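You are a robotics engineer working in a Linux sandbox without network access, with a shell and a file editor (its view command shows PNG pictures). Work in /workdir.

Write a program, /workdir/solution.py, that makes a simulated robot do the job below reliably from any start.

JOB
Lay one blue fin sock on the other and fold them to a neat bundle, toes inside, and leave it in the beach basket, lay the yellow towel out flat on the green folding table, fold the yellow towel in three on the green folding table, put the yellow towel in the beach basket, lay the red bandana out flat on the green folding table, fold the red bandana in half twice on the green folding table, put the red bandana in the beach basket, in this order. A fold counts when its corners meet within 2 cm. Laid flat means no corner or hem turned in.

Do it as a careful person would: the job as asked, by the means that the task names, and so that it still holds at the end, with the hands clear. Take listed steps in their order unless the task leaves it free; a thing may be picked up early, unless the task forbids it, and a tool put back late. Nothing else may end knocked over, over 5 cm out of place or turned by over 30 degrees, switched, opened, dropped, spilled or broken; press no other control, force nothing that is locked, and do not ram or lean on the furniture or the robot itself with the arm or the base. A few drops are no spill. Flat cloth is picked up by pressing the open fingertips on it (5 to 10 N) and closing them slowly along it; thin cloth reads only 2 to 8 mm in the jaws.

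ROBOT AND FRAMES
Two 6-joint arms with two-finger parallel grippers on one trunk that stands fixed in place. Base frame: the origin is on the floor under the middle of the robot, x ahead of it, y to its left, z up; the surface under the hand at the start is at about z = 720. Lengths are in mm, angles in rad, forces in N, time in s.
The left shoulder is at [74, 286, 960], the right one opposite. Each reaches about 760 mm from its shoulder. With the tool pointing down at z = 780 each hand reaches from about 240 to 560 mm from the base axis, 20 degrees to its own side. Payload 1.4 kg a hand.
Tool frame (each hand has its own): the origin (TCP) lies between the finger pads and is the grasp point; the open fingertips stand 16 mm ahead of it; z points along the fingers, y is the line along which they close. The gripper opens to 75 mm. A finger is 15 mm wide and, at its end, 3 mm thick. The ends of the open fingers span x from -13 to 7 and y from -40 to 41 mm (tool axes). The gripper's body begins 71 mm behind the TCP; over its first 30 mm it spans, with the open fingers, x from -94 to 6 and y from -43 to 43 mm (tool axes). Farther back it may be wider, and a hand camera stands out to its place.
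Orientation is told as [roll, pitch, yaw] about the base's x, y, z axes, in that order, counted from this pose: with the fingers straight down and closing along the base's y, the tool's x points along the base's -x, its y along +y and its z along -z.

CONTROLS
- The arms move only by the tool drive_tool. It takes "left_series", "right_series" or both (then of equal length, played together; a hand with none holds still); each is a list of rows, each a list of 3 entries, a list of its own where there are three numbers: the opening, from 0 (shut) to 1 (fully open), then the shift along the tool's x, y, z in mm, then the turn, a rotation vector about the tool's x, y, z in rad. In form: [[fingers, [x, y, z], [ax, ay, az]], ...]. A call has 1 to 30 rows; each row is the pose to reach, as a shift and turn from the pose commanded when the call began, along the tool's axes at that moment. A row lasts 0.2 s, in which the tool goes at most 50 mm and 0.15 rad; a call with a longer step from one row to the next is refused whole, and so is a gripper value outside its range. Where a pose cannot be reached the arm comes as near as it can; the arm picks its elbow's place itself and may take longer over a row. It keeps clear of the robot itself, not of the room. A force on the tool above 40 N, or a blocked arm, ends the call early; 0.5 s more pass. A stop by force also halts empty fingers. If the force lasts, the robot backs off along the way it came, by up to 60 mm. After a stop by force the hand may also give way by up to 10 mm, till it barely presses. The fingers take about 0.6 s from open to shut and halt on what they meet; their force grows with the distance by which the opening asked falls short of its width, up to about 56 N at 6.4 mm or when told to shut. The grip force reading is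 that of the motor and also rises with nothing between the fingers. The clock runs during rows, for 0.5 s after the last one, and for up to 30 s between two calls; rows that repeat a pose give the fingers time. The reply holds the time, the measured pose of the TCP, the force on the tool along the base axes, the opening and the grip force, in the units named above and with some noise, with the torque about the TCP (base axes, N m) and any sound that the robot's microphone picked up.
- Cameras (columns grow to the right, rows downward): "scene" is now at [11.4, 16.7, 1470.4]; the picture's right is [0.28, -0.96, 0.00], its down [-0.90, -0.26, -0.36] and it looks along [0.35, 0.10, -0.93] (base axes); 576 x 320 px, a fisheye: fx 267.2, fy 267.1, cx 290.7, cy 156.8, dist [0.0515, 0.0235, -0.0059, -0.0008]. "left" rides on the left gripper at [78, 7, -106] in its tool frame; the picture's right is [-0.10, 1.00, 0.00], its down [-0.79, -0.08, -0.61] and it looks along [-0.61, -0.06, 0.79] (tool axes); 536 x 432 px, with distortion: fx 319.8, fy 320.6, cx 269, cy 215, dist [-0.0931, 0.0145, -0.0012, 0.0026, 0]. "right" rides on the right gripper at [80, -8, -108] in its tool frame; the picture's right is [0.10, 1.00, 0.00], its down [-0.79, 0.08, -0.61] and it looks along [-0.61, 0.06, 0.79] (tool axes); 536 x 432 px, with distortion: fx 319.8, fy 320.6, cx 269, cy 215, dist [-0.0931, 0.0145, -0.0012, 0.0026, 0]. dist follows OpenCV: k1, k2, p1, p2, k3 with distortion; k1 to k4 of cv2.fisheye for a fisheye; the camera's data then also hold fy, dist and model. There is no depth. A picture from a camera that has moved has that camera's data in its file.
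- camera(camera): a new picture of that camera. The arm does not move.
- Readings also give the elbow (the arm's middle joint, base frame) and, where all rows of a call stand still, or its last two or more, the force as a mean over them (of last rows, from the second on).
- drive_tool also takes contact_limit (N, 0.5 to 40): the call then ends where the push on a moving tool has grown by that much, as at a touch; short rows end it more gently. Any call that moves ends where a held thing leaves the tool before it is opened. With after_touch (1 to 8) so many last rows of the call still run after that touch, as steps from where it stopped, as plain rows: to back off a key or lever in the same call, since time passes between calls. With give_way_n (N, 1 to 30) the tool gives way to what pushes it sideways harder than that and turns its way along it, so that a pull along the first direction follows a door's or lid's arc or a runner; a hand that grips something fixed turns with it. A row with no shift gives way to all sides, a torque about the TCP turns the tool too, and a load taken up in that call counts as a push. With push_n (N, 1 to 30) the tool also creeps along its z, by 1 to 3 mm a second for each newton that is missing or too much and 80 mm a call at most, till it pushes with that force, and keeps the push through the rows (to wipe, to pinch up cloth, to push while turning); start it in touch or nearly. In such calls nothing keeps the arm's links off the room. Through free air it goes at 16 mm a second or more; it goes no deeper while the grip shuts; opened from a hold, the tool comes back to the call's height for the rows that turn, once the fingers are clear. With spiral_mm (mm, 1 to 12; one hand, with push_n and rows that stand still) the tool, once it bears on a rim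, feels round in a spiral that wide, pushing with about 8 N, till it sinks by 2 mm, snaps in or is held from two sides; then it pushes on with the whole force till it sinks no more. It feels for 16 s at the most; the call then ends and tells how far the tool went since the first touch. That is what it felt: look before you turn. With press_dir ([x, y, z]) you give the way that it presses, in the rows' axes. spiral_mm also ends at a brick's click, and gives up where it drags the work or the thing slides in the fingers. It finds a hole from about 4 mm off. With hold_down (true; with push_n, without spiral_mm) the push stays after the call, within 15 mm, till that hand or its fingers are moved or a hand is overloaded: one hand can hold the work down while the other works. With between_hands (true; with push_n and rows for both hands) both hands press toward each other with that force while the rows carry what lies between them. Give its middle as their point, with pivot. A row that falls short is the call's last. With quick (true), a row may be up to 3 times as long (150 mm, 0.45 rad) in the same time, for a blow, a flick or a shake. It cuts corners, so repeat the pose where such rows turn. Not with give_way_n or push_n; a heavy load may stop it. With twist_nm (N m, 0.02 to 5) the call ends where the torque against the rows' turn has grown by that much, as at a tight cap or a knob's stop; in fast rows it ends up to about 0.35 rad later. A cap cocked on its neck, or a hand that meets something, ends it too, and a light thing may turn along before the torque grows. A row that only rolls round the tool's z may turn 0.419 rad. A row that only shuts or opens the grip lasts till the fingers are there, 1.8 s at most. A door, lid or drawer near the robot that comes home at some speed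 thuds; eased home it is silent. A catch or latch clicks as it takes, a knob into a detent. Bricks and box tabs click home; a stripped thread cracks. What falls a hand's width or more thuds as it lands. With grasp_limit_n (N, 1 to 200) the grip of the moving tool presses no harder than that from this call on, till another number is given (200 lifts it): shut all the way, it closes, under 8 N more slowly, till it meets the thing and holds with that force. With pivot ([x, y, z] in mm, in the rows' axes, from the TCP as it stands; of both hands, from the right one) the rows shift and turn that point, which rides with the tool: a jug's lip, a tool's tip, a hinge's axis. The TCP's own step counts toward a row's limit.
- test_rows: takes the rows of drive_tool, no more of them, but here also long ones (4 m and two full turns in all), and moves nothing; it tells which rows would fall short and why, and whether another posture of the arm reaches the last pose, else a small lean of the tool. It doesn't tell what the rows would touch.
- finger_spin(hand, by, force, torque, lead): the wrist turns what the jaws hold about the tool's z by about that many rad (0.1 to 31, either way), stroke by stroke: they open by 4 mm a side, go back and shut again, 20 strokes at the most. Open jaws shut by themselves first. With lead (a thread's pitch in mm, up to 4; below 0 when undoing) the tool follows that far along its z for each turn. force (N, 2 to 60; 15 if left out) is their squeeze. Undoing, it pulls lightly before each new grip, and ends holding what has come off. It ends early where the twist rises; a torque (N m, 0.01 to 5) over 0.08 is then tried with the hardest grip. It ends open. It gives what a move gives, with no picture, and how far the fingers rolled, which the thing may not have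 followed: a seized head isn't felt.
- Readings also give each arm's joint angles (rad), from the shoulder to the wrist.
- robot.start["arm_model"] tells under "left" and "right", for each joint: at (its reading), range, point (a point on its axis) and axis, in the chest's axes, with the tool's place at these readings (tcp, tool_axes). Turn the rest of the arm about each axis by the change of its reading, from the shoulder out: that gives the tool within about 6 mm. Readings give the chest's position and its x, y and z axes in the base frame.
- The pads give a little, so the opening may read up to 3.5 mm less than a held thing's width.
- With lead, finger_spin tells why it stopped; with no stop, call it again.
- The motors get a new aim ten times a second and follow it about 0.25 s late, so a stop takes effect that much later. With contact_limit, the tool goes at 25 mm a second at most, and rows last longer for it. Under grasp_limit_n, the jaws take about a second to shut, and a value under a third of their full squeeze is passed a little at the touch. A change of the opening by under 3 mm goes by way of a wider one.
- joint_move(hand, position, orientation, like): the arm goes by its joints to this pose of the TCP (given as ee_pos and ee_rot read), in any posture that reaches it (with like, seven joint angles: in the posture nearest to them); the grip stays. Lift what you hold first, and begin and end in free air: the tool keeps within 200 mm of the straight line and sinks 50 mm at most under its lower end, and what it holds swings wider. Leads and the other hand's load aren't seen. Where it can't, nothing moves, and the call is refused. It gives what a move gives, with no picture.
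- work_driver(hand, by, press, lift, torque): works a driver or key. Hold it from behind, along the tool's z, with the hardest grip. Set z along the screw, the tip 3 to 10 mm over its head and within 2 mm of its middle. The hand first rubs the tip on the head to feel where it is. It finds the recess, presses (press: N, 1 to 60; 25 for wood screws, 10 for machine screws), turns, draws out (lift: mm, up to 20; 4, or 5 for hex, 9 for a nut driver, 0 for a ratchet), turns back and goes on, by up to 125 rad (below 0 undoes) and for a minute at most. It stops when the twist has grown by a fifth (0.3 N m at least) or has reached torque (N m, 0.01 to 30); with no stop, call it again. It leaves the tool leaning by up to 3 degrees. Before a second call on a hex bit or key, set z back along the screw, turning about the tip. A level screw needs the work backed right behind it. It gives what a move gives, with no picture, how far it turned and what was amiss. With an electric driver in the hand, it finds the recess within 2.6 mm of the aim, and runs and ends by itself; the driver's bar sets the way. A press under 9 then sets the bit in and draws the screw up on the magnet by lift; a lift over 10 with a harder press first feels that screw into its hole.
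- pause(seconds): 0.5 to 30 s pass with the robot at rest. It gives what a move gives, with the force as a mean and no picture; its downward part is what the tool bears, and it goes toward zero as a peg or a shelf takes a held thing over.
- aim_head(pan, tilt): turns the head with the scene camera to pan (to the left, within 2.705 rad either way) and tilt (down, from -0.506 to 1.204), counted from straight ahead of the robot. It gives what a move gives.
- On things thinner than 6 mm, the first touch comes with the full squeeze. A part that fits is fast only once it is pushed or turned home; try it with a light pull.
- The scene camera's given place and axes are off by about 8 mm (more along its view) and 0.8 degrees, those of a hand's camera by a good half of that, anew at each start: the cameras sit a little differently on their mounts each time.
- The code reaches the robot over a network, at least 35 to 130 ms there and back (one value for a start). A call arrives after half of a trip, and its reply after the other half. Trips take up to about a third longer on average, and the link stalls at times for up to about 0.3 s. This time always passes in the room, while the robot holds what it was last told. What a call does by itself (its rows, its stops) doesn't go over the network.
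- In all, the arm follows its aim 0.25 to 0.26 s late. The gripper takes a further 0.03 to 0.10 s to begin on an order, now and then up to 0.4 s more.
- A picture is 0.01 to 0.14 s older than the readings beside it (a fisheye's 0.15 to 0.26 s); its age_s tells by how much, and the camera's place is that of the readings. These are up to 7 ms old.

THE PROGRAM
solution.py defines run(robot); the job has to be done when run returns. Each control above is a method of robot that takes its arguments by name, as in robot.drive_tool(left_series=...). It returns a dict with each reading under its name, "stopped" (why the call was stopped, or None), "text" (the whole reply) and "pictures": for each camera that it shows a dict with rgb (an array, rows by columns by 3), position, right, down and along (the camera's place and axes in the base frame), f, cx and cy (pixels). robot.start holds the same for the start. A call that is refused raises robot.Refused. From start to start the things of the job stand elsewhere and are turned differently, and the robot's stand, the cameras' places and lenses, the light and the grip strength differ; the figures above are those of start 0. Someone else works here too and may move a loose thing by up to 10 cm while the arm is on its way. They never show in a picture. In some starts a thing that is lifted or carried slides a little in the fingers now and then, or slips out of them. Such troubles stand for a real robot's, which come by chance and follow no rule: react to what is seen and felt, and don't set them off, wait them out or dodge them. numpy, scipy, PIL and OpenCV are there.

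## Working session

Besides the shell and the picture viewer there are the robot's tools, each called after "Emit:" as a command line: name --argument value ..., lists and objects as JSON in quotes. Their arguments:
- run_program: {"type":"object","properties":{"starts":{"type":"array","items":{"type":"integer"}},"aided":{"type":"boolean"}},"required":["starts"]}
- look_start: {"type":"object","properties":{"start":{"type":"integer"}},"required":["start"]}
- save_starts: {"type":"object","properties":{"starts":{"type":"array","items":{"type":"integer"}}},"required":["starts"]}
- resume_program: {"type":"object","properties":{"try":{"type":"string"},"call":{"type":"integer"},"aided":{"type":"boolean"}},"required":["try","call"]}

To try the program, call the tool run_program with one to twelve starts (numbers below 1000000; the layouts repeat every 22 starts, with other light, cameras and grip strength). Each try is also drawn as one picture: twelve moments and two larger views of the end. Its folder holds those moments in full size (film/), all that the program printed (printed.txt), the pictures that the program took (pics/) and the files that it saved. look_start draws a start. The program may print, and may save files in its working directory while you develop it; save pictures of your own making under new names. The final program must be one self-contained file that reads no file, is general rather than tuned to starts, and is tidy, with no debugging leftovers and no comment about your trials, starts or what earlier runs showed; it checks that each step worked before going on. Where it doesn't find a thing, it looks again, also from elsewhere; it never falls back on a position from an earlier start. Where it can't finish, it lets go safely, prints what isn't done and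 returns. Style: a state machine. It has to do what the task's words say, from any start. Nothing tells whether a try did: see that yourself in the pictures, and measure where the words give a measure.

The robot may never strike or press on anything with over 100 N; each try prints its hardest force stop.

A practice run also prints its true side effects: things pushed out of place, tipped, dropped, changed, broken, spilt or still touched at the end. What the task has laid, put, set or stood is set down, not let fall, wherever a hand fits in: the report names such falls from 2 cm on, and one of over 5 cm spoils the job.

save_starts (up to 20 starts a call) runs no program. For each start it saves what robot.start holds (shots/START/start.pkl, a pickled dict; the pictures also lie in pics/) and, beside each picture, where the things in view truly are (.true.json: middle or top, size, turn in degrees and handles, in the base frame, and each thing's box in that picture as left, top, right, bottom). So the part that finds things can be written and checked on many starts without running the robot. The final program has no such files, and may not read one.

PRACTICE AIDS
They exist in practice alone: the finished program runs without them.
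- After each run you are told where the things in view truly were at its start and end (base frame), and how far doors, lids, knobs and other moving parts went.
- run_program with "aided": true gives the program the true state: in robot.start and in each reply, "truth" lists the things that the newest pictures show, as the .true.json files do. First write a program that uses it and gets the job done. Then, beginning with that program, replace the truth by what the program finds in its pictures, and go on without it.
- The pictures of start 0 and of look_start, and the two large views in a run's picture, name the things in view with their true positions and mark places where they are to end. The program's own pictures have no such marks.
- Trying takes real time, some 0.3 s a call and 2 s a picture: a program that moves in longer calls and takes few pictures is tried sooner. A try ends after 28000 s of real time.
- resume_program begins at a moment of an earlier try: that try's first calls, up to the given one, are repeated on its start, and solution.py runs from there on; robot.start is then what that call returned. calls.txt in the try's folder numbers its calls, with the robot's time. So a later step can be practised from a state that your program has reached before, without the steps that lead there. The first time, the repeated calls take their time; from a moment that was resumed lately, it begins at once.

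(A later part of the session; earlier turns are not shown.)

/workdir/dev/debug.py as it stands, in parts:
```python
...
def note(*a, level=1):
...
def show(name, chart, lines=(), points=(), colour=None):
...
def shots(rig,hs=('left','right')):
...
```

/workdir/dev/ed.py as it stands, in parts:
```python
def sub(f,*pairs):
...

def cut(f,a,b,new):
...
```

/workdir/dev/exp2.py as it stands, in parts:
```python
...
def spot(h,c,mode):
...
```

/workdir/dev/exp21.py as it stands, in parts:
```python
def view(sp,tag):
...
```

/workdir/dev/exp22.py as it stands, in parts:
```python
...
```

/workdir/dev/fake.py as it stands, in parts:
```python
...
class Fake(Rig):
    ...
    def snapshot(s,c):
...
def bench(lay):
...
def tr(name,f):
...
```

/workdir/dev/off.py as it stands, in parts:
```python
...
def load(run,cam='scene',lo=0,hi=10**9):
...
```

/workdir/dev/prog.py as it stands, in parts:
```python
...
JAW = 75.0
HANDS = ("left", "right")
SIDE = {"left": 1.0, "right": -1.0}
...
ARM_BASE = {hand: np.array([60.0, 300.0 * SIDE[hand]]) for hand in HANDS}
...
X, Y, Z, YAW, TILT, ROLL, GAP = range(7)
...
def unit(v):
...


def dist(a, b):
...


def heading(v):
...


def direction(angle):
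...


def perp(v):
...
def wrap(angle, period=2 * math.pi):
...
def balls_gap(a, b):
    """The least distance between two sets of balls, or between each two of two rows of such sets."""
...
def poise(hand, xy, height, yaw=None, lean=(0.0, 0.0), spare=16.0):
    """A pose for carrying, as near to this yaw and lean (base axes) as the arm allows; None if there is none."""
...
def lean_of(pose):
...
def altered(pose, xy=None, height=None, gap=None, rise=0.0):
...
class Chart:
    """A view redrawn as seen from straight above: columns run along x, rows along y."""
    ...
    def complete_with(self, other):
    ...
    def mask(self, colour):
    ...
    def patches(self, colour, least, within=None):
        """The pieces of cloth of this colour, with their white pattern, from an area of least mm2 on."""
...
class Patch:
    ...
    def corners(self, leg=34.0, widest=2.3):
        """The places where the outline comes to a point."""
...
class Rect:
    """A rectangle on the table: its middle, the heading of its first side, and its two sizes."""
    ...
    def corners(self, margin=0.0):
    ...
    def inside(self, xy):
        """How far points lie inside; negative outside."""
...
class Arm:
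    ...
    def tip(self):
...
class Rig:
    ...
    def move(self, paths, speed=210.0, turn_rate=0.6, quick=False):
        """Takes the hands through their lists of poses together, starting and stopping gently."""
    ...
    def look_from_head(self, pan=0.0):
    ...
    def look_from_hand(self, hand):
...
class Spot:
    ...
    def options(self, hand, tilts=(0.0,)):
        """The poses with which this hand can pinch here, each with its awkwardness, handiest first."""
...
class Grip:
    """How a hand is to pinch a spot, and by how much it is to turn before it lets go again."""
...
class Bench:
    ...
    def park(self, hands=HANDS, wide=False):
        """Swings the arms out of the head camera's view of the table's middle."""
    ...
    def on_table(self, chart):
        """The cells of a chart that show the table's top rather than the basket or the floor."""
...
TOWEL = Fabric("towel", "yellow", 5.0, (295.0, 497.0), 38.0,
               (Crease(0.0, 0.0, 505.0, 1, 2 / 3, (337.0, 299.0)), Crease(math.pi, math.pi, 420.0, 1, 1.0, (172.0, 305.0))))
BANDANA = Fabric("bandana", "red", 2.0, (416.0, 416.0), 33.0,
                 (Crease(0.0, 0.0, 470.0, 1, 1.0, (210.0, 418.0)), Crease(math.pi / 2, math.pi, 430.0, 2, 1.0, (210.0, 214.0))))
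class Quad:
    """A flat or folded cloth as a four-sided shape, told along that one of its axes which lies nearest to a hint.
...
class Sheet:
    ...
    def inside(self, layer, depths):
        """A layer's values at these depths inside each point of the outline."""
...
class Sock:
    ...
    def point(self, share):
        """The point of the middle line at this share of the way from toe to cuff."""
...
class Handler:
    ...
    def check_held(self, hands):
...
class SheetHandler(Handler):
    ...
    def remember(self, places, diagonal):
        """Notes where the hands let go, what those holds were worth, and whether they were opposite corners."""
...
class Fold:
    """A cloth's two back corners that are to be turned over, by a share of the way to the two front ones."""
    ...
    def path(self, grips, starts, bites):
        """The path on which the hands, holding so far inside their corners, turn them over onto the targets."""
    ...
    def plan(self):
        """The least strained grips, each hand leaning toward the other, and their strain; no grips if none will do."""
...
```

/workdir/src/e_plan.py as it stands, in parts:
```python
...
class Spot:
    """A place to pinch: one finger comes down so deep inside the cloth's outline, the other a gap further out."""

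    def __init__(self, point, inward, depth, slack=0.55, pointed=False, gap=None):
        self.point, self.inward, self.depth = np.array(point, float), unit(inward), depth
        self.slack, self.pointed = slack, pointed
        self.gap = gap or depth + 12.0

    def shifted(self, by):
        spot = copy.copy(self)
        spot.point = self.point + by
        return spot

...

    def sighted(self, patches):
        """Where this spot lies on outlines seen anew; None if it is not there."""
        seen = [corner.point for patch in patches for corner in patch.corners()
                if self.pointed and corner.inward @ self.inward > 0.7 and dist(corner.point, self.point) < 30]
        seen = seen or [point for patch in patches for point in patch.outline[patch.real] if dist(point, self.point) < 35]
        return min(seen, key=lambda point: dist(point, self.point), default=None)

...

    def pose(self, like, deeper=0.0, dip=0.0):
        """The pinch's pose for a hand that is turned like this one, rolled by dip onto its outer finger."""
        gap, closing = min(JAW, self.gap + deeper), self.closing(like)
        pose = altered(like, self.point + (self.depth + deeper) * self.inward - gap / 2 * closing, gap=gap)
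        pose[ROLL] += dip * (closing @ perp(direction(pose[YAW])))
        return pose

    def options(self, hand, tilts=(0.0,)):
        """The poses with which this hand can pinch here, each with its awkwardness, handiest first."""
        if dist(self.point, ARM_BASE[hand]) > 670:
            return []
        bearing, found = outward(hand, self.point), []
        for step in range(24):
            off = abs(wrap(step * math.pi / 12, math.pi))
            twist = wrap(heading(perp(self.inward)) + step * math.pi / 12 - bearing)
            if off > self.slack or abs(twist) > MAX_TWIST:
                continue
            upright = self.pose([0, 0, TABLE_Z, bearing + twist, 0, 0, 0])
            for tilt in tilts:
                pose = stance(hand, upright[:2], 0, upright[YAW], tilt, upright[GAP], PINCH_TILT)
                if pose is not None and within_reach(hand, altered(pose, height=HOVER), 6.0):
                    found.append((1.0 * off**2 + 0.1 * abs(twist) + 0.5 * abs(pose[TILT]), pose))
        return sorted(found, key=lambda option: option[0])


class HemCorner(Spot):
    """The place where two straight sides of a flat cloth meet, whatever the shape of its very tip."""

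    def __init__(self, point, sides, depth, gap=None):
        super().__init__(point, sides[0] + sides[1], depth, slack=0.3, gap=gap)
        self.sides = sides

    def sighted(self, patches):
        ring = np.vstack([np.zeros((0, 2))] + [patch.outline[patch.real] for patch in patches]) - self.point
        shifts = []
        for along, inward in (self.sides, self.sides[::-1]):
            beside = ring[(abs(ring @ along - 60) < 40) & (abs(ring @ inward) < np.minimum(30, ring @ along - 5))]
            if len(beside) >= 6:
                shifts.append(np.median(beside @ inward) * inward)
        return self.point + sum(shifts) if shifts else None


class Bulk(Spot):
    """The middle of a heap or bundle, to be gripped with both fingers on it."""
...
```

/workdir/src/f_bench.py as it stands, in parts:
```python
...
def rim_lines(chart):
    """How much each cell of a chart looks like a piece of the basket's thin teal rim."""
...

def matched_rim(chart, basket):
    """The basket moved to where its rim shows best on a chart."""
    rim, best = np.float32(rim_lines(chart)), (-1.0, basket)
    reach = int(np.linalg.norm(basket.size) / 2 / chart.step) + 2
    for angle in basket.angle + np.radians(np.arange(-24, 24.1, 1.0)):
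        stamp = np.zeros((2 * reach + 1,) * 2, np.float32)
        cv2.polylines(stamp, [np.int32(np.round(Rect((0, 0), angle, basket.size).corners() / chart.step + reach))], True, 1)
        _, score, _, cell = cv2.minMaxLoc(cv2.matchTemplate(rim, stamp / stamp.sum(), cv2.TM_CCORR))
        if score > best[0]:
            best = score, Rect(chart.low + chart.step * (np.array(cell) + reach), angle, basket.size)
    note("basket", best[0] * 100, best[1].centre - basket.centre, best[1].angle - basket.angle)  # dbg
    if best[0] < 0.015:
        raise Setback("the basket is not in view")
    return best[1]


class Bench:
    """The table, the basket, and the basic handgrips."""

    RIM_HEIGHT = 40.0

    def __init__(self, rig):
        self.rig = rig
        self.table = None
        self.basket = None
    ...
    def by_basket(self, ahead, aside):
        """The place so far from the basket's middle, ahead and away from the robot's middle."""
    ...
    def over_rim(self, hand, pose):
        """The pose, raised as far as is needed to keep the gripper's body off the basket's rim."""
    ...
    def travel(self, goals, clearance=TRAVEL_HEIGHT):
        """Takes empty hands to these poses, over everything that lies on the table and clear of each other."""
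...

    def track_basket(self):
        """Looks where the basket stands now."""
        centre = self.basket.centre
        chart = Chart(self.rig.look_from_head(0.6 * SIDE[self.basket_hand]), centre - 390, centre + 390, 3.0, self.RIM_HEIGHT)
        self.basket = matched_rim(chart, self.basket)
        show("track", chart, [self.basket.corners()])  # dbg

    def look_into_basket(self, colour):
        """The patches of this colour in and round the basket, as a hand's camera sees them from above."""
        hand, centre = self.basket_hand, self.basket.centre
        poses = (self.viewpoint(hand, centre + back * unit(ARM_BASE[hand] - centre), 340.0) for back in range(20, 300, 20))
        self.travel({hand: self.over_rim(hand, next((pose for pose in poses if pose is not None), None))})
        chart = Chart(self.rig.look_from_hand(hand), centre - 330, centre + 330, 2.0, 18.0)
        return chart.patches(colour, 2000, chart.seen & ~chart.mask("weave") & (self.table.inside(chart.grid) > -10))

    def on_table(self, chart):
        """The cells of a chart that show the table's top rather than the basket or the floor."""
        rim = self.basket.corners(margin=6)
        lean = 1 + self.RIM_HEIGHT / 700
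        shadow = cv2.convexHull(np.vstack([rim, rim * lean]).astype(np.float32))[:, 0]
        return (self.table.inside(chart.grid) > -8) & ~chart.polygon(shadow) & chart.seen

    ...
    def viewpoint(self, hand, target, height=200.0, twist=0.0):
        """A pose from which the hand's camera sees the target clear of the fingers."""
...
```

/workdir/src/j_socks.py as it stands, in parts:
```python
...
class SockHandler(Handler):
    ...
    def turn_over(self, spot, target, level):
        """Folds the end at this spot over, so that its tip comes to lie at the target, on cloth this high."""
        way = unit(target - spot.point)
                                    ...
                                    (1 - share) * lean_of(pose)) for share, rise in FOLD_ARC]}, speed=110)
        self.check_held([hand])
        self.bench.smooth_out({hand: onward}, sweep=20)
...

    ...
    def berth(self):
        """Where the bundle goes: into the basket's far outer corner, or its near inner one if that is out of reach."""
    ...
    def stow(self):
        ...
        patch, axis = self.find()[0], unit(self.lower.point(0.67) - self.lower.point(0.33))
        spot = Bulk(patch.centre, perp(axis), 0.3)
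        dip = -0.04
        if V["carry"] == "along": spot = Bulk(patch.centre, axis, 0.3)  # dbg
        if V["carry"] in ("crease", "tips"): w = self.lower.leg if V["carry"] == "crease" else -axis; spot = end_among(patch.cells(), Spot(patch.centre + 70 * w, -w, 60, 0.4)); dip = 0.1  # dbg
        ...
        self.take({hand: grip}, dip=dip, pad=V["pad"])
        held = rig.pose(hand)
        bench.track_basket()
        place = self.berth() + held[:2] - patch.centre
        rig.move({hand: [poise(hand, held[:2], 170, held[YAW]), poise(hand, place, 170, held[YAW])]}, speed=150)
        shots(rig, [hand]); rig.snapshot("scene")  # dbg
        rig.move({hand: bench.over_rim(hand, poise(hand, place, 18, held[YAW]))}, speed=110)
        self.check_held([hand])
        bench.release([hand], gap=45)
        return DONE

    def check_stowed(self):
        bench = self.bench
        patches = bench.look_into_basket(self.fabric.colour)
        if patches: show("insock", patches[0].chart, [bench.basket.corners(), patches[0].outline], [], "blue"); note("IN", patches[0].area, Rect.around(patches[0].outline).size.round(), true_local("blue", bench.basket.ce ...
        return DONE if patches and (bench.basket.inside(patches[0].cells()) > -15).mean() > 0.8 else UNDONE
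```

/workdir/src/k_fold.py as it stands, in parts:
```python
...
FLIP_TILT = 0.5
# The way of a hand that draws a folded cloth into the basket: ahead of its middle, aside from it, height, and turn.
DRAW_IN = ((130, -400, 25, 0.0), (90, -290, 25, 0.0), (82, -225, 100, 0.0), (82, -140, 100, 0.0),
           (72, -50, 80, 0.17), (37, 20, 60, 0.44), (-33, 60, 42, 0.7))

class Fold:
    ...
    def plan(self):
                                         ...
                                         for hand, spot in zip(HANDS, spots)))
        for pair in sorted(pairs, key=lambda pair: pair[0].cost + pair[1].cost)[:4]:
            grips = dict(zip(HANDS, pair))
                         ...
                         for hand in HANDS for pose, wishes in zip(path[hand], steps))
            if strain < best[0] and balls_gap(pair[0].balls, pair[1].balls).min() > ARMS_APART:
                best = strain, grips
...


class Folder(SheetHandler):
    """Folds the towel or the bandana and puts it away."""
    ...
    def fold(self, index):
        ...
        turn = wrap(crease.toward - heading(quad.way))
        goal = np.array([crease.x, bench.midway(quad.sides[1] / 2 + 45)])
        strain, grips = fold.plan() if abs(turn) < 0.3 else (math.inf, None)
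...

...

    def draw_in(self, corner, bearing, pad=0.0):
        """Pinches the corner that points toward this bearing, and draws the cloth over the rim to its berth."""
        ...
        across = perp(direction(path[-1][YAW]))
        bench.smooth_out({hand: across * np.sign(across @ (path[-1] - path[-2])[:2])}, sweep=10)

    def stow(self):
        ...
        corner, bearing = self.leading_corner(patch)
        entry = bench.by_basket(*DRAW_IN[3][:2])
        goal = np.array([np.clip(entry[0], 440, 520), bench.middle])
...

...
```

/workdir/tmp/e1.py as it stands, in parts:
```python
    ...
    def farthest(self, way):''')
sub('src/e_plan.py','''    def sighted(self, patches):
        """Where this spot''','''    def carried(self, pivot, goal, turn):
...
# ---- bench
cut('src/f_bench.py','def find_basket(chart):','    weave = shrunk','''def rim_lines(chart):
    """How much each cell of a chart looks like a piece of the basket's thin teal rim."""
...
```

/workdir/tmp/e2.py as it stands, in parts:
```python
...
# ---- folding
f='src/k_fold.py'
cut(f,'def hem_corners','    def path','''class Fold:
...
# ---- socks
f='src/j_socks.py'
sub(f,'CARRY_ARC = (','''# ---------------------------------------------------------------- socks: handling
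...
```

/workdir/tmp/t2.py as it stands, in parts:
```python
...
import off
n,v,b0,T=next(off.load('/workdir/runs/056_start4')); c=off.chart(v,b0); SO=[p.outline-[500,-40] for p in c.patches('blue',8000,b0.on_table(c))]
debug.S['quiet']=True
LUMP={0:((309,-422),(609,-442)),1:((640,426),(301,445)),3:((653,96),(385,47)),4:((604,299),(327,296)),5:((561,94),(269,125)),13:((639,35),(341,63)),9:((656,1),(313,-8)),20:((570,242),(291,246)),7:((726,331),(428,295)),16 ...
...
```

```bash
cd /workdir && cat > tmp/t3.py <<'E'
import sys; sys.path.insert(0,'/workdir/dev')
from prog import *
class P: pass
def quad(x,y,a,size,bite):
    R=Rect((x,y),a,np.array(size)+8); c=R.corners(); p=P(); p.outline=np.vstack([np.linspace(c[i-1],c[i],150) for i in range(4)]); p.real=np.ones(600,bool); return Quad(p,direction(a),bite)
if __name__=='__main__':
  for name,a,size,share,level,bite,xs in [('t1',0,(497,295),2/3,5,38,(475,490,505,520,540)),('t2',math.pi,(337,299),1,5,38,(390,405,420,435,450)),('b1',0,(416,416),1,2,33,(435,450,470,490,520)),('b2',math.pi,(418,210),1,5,43,(400,415,430,445,460))][int(sys.argv[1])::2]:
    print(name,'y -25 0 25 50 | turn -.1 .1 at y0 | turn .1 at y50')
    for x in xs: print(x,np.array([Fold(quad(x,y,a+t,size,bite),share,level).plan()[0] for y,t in((-25,0),(0,0),(25,0),(50,0),(0,-.1),(0,.1),(50,.1))]))
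E
export OMP_NUM_THREADS=1; python3 tmp/t3.py 0 > tmp/o1.txt & python3 tmp/t3.py 1 > tmp/o2.txt; wait; cat tmp/o1.txt tmp/o2.txt
```

```text
t1 y -25 0 25 50 | turn -.1 .1 at y0 | turn .1 at y50
475 [ inf 0.38  inf  inf  inf  inf  inf]
490 [0.   0.   0.   0.22 0.34 0.34 0.41]
505 [0.1  0.   0.1  0.38 0.34 0.34 0.  ]
520 [0.1  0.   0.1  0.38 0.34 0.34 0.  ]
540 [0.14 0.   0.14 0.34 0.34 0.34 0.05]
b1 y -25 0 25 50 | turn -.1 .1 at y0 | turn .1 at y50
435 [inf inf inf inf inf inf inf]
450 [inf 0.2 inf inf inf inf inf]
470 [0.24 0.48 0.24  inf  inf  inf 0.38]
490 [0.48 0.43 0.48  inf  inf  inf 0.6 ]
520 [ inf 0.38  inf  inf  inf  inf  inf]
t2 y -25 0 25 50 | turn -.1 .1 at y0 | turn .1 at y50
390 [0.38 0.48 0.38 0.48 0.34 0.34 0.43]
405 [0.38 0.48 0.38 0.43 0.62 0.62 0.43]
420 [0.38 0.48 0.38 0.38 0.58 0.58 0.48]
435 [0.58 0.48 0.58 0.62 0.58 0.58 0.58]
450 [0.58 0.53 0.58 0.58 0.53 0.53 0.58]
b2 y -25 0 25 50 | turn -.1 .1 at y0 | turn .1 at y50
400 [0.4  0.4  0.4  0.27 0.4  0.4  0.4 ]
415 [0.4  0.19 0.4  0.34 0.4  0.4  0.4 ]
430 [0.38 0.34 0.38 0.53 0.4  0.4   inf]
445 [0.48 0.38 0.48  inf  inf  inf  inf]
460 [inf inf inf inf inf inf inf]
```

```bash
cd /workdir && cat > tmp/t4.py <<'E'
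import sys; sys.path.insert(0,'/workdir/tmp')
from t3 import *
for x,y,t in ((450,25,0),(470,50,0),(470,0,.1),(490,0,.1),(490,50,0),(520,25,0)):
    f=Fold(quad(x,y,t,(416,416),33),1,2); print(x,y,t)
    sp=sorted(f.targets,key=lambda s:-s.point[1]); O=[]
    for h,s in zip(HANDS,sp):
        o=[(c,p) for c,p in s.options(h,(0.5,))]; print('  ',h,s.point.round(),[(round(p[YAW],2).item(),round(p[TILT],1).item(),int(direction(p[YAW])@f.targets[s][1]>0)) for c,p in o]); O.append([Grip(h,s,p,c) for c,p in o if direction(p[YAW])@f.targets[s][1]>0])
    for pair in list(itertools.product(*O))[:2]:
        g=dict(zip(HANDS,pair))
        try: p,st=f.path(g,{h:g[h].pose for h in g},{h:33*g[h].spot.inward for h in g}); print('   ok',balls_gap(pair[0].balls,pair[1].balls).min())
        except Setback as e: print('   ',e)
f=Fold(quad(470,0,0,(416,416),33),1,2); g=f.plan()[1]; p,st=f.path(g,{h:g[h].pose for h in g},{h:33*g[h].spot.inward for h in g}); print(g['left'].pose); print(np.array(p['left'])); print([round(s['left'][2],2) for s in st])
E
python3 tmp/t4.py
```

```text
450 25 0
   left [241. 234.] [(0.79, -0.1, 0), (0.52, -0.1, 0), (1.05, 0.2, 0)]
   right [ 241. -184.] [(-0.79, -0.1, 0), (-0.52, -0.1, 0), (-1.05, 0.2, 0), (2.09, 0.5, 1)]
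470 50 0
   left [261. 259.] [(0.52, 0.1, 0), (0.79, 0.2, 0), (1.05, 0.5, 0)]
   right [ 261. -159.] [(-0.52, 0.1, 0), (-0.79, 0.2, 0), (2.36, 0.5, 1), (2.09, 0.5, 1), (-1.05, 0.5, 0)]
470 0 0.1
   left [241. 187.] [(0.89, 0.0, 0), (0.62, -0.1, 0), (-2.26, 0.5, 1), (1.15, 0.4, 0), (-1.99, 0.5, 1)]
   right [ 283. -229.] [(-0.42, 0.2, 0), (-0.69, 0.4, 0), (-0.95, 0.5, 0)]
490 0 0.1
   left [261. 187.] [(0.62, 0.1, 0), (0.89, 0.3, 0), (-2.26, 0.4, 1), (-1.99, 0.5, 1), (1.15, 0.5, 0)]
   right [ 303. -229.] [(-0.69, 0.5, 0), (-0.42, 0.5, 0), (-0.95, 0.5, 0)]
490 50 0
   left [281. 259.] [(0.52, 0.3, 0), (0.79, 0.5, 0), (1.05, 0.5, 0)]
   right [ 281. -159.] [(-0.52, 0.3, 0), (2.36, 0.4, 1), (-0.79, 0.5, 0), (2.09, 0.5, 1), (-1.05, 0.5, 0)]
520 25 0
   left [311. 234.] [(0.79, 0.5, 0), (0.52, 0.5, 0), (1.05, 0.5, 0), (-2.09, 0.4, 1)]
   right [ 311. -184.] [(-0.79, 0.5, 0), (-0.52, 0.5, 0), (-1.05, 0.5, 0), (2.09, 0.5, 1)]
    a part of the way is out of reach
[264.68 197.09 720.    -2.09   0.5    0.    45.  ]
[[280.48 196.64 746.51  -1.89   0.61  -0.13   0.  ]
 [320.   194.26 787.71  -2.03   0.76   0.8    0.  ]
 [383.23 187.24 832.    -1.7    0.9    0.     0.  ]
 [442.5  184.12 832.    -1.37   0.9    0.     0.  ]
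 [501.77 185.63 832.    -1.05   0.9    0.     0.  ]
 [580.81 188.09 792.86  -0.79   0.78  -0.     0.  ]
 [632.18 186.62 749.6   -0.79   0.62   0.     0.  ]
 [659.84 185.84 729.    -0.79   0.63   0.09   0.  ]]
[np.float64(-2.09), np.float64(-2.03), np.float64(-1.7), np.float64(-1.37), np.float64(-1.05), np.float64(-0.79), np.float64(-0.79), np.float64(-0.79)]
```

```bash
cd /workdir && cat > tmp/e3.py <<'E'
import sys; sys.path.insert(0,'/workdir/dev')
from ed import *
sub('src/e_plan.py','''        for step in range(24):
            off = abs(wrap(step * math.pi / 12, math.pi))
            twist = wrap(heading(perp(self.inward)) + step * math.pi / 12 - bearing)
''','''        for angle in np.linspace(0, 2 * math.pi, self.YAWS, endpoint=False):
            off = abs(wrap(angle, math.pi))
            twist = wrap(heading(perp(self.inward)) + angle - bearing)
''','''the other a gap further out."""
''','''the other a gap further out."""

    YAWS = 24
''','''the shape of its very tip."""
''','''the shape of its very tip."""

    YAWS = 36
''','slack=0.3, gap=gap','slack=0.55, gap=gap')
sub('src/k_fold.py','''        for pair in sorted(pairs, key=lambda pair: pair[0].cost + pair[1].cost)[:4]:''','''        for pair in sorted(pairs, key=lambda pair: pair[0].cost + pair[1].cost)[:3]:''','''            if strain < best[0] and''','''            if strain < best[0] - 0.15 and''','/ 2 + 45)','/ 2 + 33)')
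cut('src/k_fold.py','''        held = rig.pose(hand)
        bench.track_basket()''','        self.check_held([hand])','''        held = rig.pose(hand)

        def poses(marks):
            return [bench.over_rim(hand, poise(hand, bench.by_basket(*mark[:2]), max(mark[2], self.berth[2] * (mark[1] > 0)),
                                               held[YAW] + square + SIDE[hand] * mark[3])) for mark in marks]

        aside = (held[:2] - bench.basket.centre) @ bench.basket.axes[1] * SIDE[hand]
        approach, entry = ([mark for mark in marks if mark[1] > aside + 25] for marks in (DRAW_UP, DRAW_IN))
        rig.move({hand: [altered(held, height=25 if approach else 70)] + poses(approach)}, speed=100)
        self.check_held([hand])
        bench.track_basket()
        path = poses(entry + [self.berth])
        note("stow", square, [p[[0, 1, 2, 3]].round(1) for p in path[-2:]], dist(lean_of(path[-1]), 0))  # dbg
        rig.move({hand: path}, speed=100)
''')
sub('src/k_fold.py','np.sign(across @ (path[-1] - path[-2])[:2])','np.sign(across @ (path[-1][:2] - bench.basket.centre))','''DRAW_IN = ((130, -400, 25, 0.0), (90, -290, 25, 0.0), (82, -225, 100, 0.0), (82, -140, 100, 0.0),
           (72, -50, 80, 0.17),''','''DRAW_UP = ((130, -400, 25, 0.0), (90, -290, 25, 0.0), (82, -225, 100, 0.0))
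DRAW_IN = ((82, -140, 100, 0.0), (72, -50, 80, 0.17),''','''        bench.track_basket()
        corner, bearing''','''        corner, bearing''','DRAW_IN[3][:2]','DRAW_IN[0][:2]','a folded cloth into the basket: ahead','a folded cloth up to the basket and into it:\n# ahead')
cut('src/f_bench.py','def matched_rim','class Bench','''def matched_rim(chart, basket):
    """The basket moved to where its rim shows on a chart, if that is clearly elsewhere."""
    rim, best = np.float32(rim_lines(chart)), (-1.0, basket)
    reach = int(np.linalg.norm(basket.size) / 2 / chart.step) + 2
    for angle in basket.angle + np.radians(np.arange(-24, 24.1, 1.0)):
        stamp = np.zeros((2 * reach + 1,) * 2, np.float32)
        cv2.polylines(stamp, [np.int32(np.round(Rect((0, 0), angle, basket.size).corners() / chart.step + reach))], True, 1)
        _, score, _, cell = cv2.minMaxLoc(cv2.matchTemplate(rim, stamp / stamp.sum(), cv2.TM_CCORR))
        if score > best[0]:
            best = score, Rect(chart.low + chart.step * (np.array(cell) + reach), angle, basket.size)
    before = rim[abs(basket.inside(chart.grid)) < chart.step / 2].mean()
    note("basket", before * 100, best[0] * 100, best[1].centre - basket.centre, best[1].angle - basket.angle)  # dbg
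    return best[1] if best[0] > max(0.015, 1.5 * before) else basket


''')
cut('src/f_bench.py','    def track_basket','    def on_table','''    def track_basket(self):
        """Looks where the basket stands now, from the hand beside it and from the head; returns the hand's view."""
        hand, centre = self.basket_hand, self.basket.centre
        views = [self.rig.look_from_head(0.6 * SIDE[hand]), self.rig.look_from_hand(hand)]
        wide, close = (Chart(view, centre - 390, centre + 390, 3.0, self.RIM_HEIGHT) for view in views)
        wide.complete_with(close)
        self.basket = matched_rim(wide, self.basket)
        show("track", wide, [self.basket.corners()])  # dbg
        return views[1]

    def look_into_basket(self, colour):
        """The patches of this colour in and round the basket, as a hand's camera sees them from above."""
        hand, centre = self.basket_hand, self.basket.centre
        poses = (self.viewpoint(hand, centre + back * unit(ARM_BASE[hand] - centre), height)
                 for back in sorted(range(-100, 300, 20), key=abs) for height in (340.0, 300.0, 260.0))
        self.travel({hand: self.over_rim(hand, next((pose for pose in poses if pose is not None), None))})
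        chart = Chart(self.track_basket(), centre - 330, centre + 330, 2.0, 18.0)
        return chart.patches(colour, 2000, chart.seen & ~chart.mask("weave") & (self.table.inside(chart.grid) > -10))

''')
sub('src/j_socks.py','''        bench.track_basket()
        place = self.berth() + held[:2] - patch.centre
        rig.move({hand: [poise(hand, held[:2], 170, held[YAW]), poise(hand, place, 170, held[YAW])]}, speed=150)
        shots(rig, [hand]); rig.snapshot("scene")  # dbg
        rig.move({hand: bench.over_rim(hand, poise(hand, place, 18, held[YAW]))}, speed=110)
''','''        rig.move({hand: [poise(hand, place, 170, held[YAW]) for place in (held[:2], self.berth())]}, speed=150)
        bench.track_basket()
        place, offset = self.berth(), held[:2] - patch.centre
        rig.move({hand: [bench.over_rim(hand, poise(hand, place + share * offset, height, held[YAW]))
                         for share, height in ((-1.0, 130), (0.0, 70), (1.0, 18))]}, speed=110)
''')
E
python3 tmp/e3.py; python3 dev/build.py dev/exp22.py; export OMP_NUM_THREADS=1; python3 tmp/t3.py 0 > tmp/o1.txt & 
sed -i "s/debug.S\['quiet'\]=True/debug.S['quiet']=True; Handler.left_behind=lambda *a:False; SO=[o-2*-perp(unit(np.roll(o,-2,0)-np.roll(o,2,0))) for o in SO]/" tmp/t2.py; python3 tmp/t2.py 13 0 > tmp/o2.txt 2>&1; wait; cat tmp/o1.txt; grep -v -E "^   [a-z ]+ [01] [0-9]s|flip|draw$" tmp/o2.txt
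```

```text
t1 y -25 0 25 50 | turn -.1 .1 at y0 | turn .1 at y50
475 [ inf 0.38  inf  inf  inf  inf  inf]
490 [0.38 0.21 0.38 0.21 0.29 0.29 0.43]
505 [0.34 0.48 0.34 0.21 0.48 0.48 0.21]
520 [0.34 0.48 0.34 0.21 0.48 0.48 0.14]
540 [0.34 0.14 0.34 0.19 0.14 0.14 0.19]
b1 y -25 0 25 50 | turn -.1 .1 at y0 | turn .1 at y50
435 [inf inf inf inf inf inf inf]
450 [0.2  0.34 0.2  0.24  inf  inf  inf]
470 [0.48 0.29 0.48 0.24 0.43 0.43 0.22]
490 [0.43 0.24 0.43 0.29 0.38 0.38 0.38]
520 [ inf 0.24  inf  inf  inf  inf  inf]
layout 13 -25.0
   shift [ 0. -0.]
   -> [ 258. -528.]
     slide [515.   2.] 1.57 [505.   0.] 1.57
     slide [410.   0.] 0.0 [420.   0.] 0.0
     slide [520. -25.] -0.49 [510. -24.] -0.49
     slide [420.   2.] 1.57 [430.   0.] 1.57
     slide [520. -25.] -0.75 [510. -24.] -0.75
   again SETBACK the bandana lies out of reach @['check_stowed', 'draw', 'draw_in'] 0s
layout 0 -18.0
   shift [-119.55   10.33]
   stow SETBACK the socks lie out of reach @['stow'] 0s
     slide [515.   2.] 1.57 [505.   0.] 1.57
     slide [410.   0.] 0.0 [420.   0.] 0.0
     slide [520. -18.] 0.13 [510. -17.] 0.13
     slide [420.   1.] -1.57 [430.  -0.] -1.57
     slide [520. -18.] 0.39 [510. -17.] 0.39
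   again SETBACK the bandana is not where it was seen @['check_stowed', 'draw', 'draw_in', 'take', 'closer'] 0s
```

```bash
cd /workdir && python3 - <<'E'
import sys; sys.path.insert(0,'/workdir/dev')
from ed import *
sub('src/k_fold.py','pair[1].cost)[:3]','pair[1].cost)[:5]','best[0] - 0.15 and','best[0] - 0.1 and')
sub('src/j_socks.py','Bulk(patch.centre, perp(axis), 0.3)','Bulk(patch.centre, perp(axis), 0.8)','Bulk(patch.centre, axis, 0.3)','Bulk(patch.centre, axis, 0.8)')
sub('src/e_plan.py','''    def sighted(self, patches):
        return self.point if any(''','''    def pose(self, like, deeper=0.0, dip=0.0):
        return altered(like, self.point, gap=JAW)

    def sighted(self, patches):
        return self.point if any(''')
E
cat > dev/plan.txt <<'E'
{'all':dict(real=2300),
0:dict(do='STB',carry='across'),1:dict(do='STB',carry='along'),3:dict(do='STB',carry='across'),7:dict(do='STB',carry='crease',pad=10),10:dict(do='STB',carry='tips',pad=10),4:dict(do='STB',carry='across',pad=8),
2:dict(do='SB',carry='along'),6:dict(do='SB',carry='crease',pad=10),8:dict(do='SB',carry='tips',pad=10),14:dict(do='SB',carry='across'),20:dict(do='SB',carry='along',pad=8),11:dict(do='SB',carry='across',pad=8)}
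E
python3 dev/build.py dev/exp22.py; OMP_NUM_THREADS=1 python3 tmp/t2.py 0 2>&1 | grep -v -E "^   [a-z ]+ [01] [0-9]s|flip|draw$"; 
cat > tmp/t5.py <<'E'
import sys; sys.path.insert(0,'/workdir/dev')
from fake import *
import off
for run,n,col,lay in (('021_start1',260,'yellow',1),('021_start18',151,'yellow',14),('021_start11',87,'yellow',14),('021_start14',67,'red',14),('021_start14',24,'red',14)):
    n,v,b0,T=list(off.load('/workdir/runs/'+run,hi=n))[-1]; c=off.chart(v,b0); P=c.patches(col,8000,b0.on_table(c))
    b=bench(lay); b.rig.things[col]=[P[0].outline]; sp=Folder(b,TOWEL if col=='yellow' else BANDANA,None); sp.find=lambda:P; sp.hanging_length=lambda h:300; b.park()
    if lay==1: sp.remember([(np.array([310,70+270.]),1),(np.array([310,70-270.]),1)],True)
    tr(run,sp.lay_out)
E
OMP_NUM_THREADS=1 python3 tmp/t5.py 2>&1 | dev/lg | cut -c1-200
```

```text
layout 0 -18.0
   shift [-119.55   10.33]
   stow SETBACK the socks lie out of reach @['stow'] 0s
     slide [515.   2.] 1.57 [505.   0.] 1.57
     slide [410.   0.] 0.0 [420.   0.] 0.0
     slide [520. -18.] 0.13 [510. -17.] 0.13
     slide [420.   1.] -1.57 [430.  -0.] -1.57
     slide [520. -18.] 0.39 [510. -17.] 0.39
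   again SETBACK the bandana is not where it was seen @['check_stowed', 'draw', 'draw_in', 'take', 'closer'] 0s
[0 0s] pair 0.86 1.00 [1.13 0.85] [[348  346  -0.34 0  -1.23] [560  -91  1.04 0.3  0.27]]
[0 0s] PINCH towel 0.00 0.04 [[348 346] 0.0 0.0 3 3 None [561 -91] 0.26 0.3 3 3 None]
[0 0s] taut 647.33 [3 None 3 None] length 300 None flip [1 1]
 021_start1 1 0s
[0 0s] FLAT [-56 -1 -38 -6] [4 -2 0 -4] 4.38 [0.9 0.9 0.0 0.1] 
[0 0s] slide [469.85 -28.68] [479.18 -2.75] -1.60 1.00 1.00 [[282 47 578 174] [594 -81 412 -119]]
 021_start18 1 1s
[0 0s] FLAT [-11 -3 -9 -43] [0 1 1 3] 14.77 [0.9 0.9 0.9 0.4] 
[0 0s] slide [466.66 27.79] [430.71 4.4 ] 1.45 1.00 1.00 [[599 88 375 138] [263 -56 509 -202]]
 021_start11 1 1s
[0 0s] slide [396.95 59.51] [491 9.15] 1.05 1.00 1.00 [[457 120 463 89] [329 -112 616 -127]]
 021_start14 1 1s
[0 0s] single 1.05 left [491.52 190.27 -0.69 0 ]
[0 0s] PINCH bandana 0.00 0.04 [[489 190] 0.0 0.0 3 3 None]
 021_start14 1 0s
```

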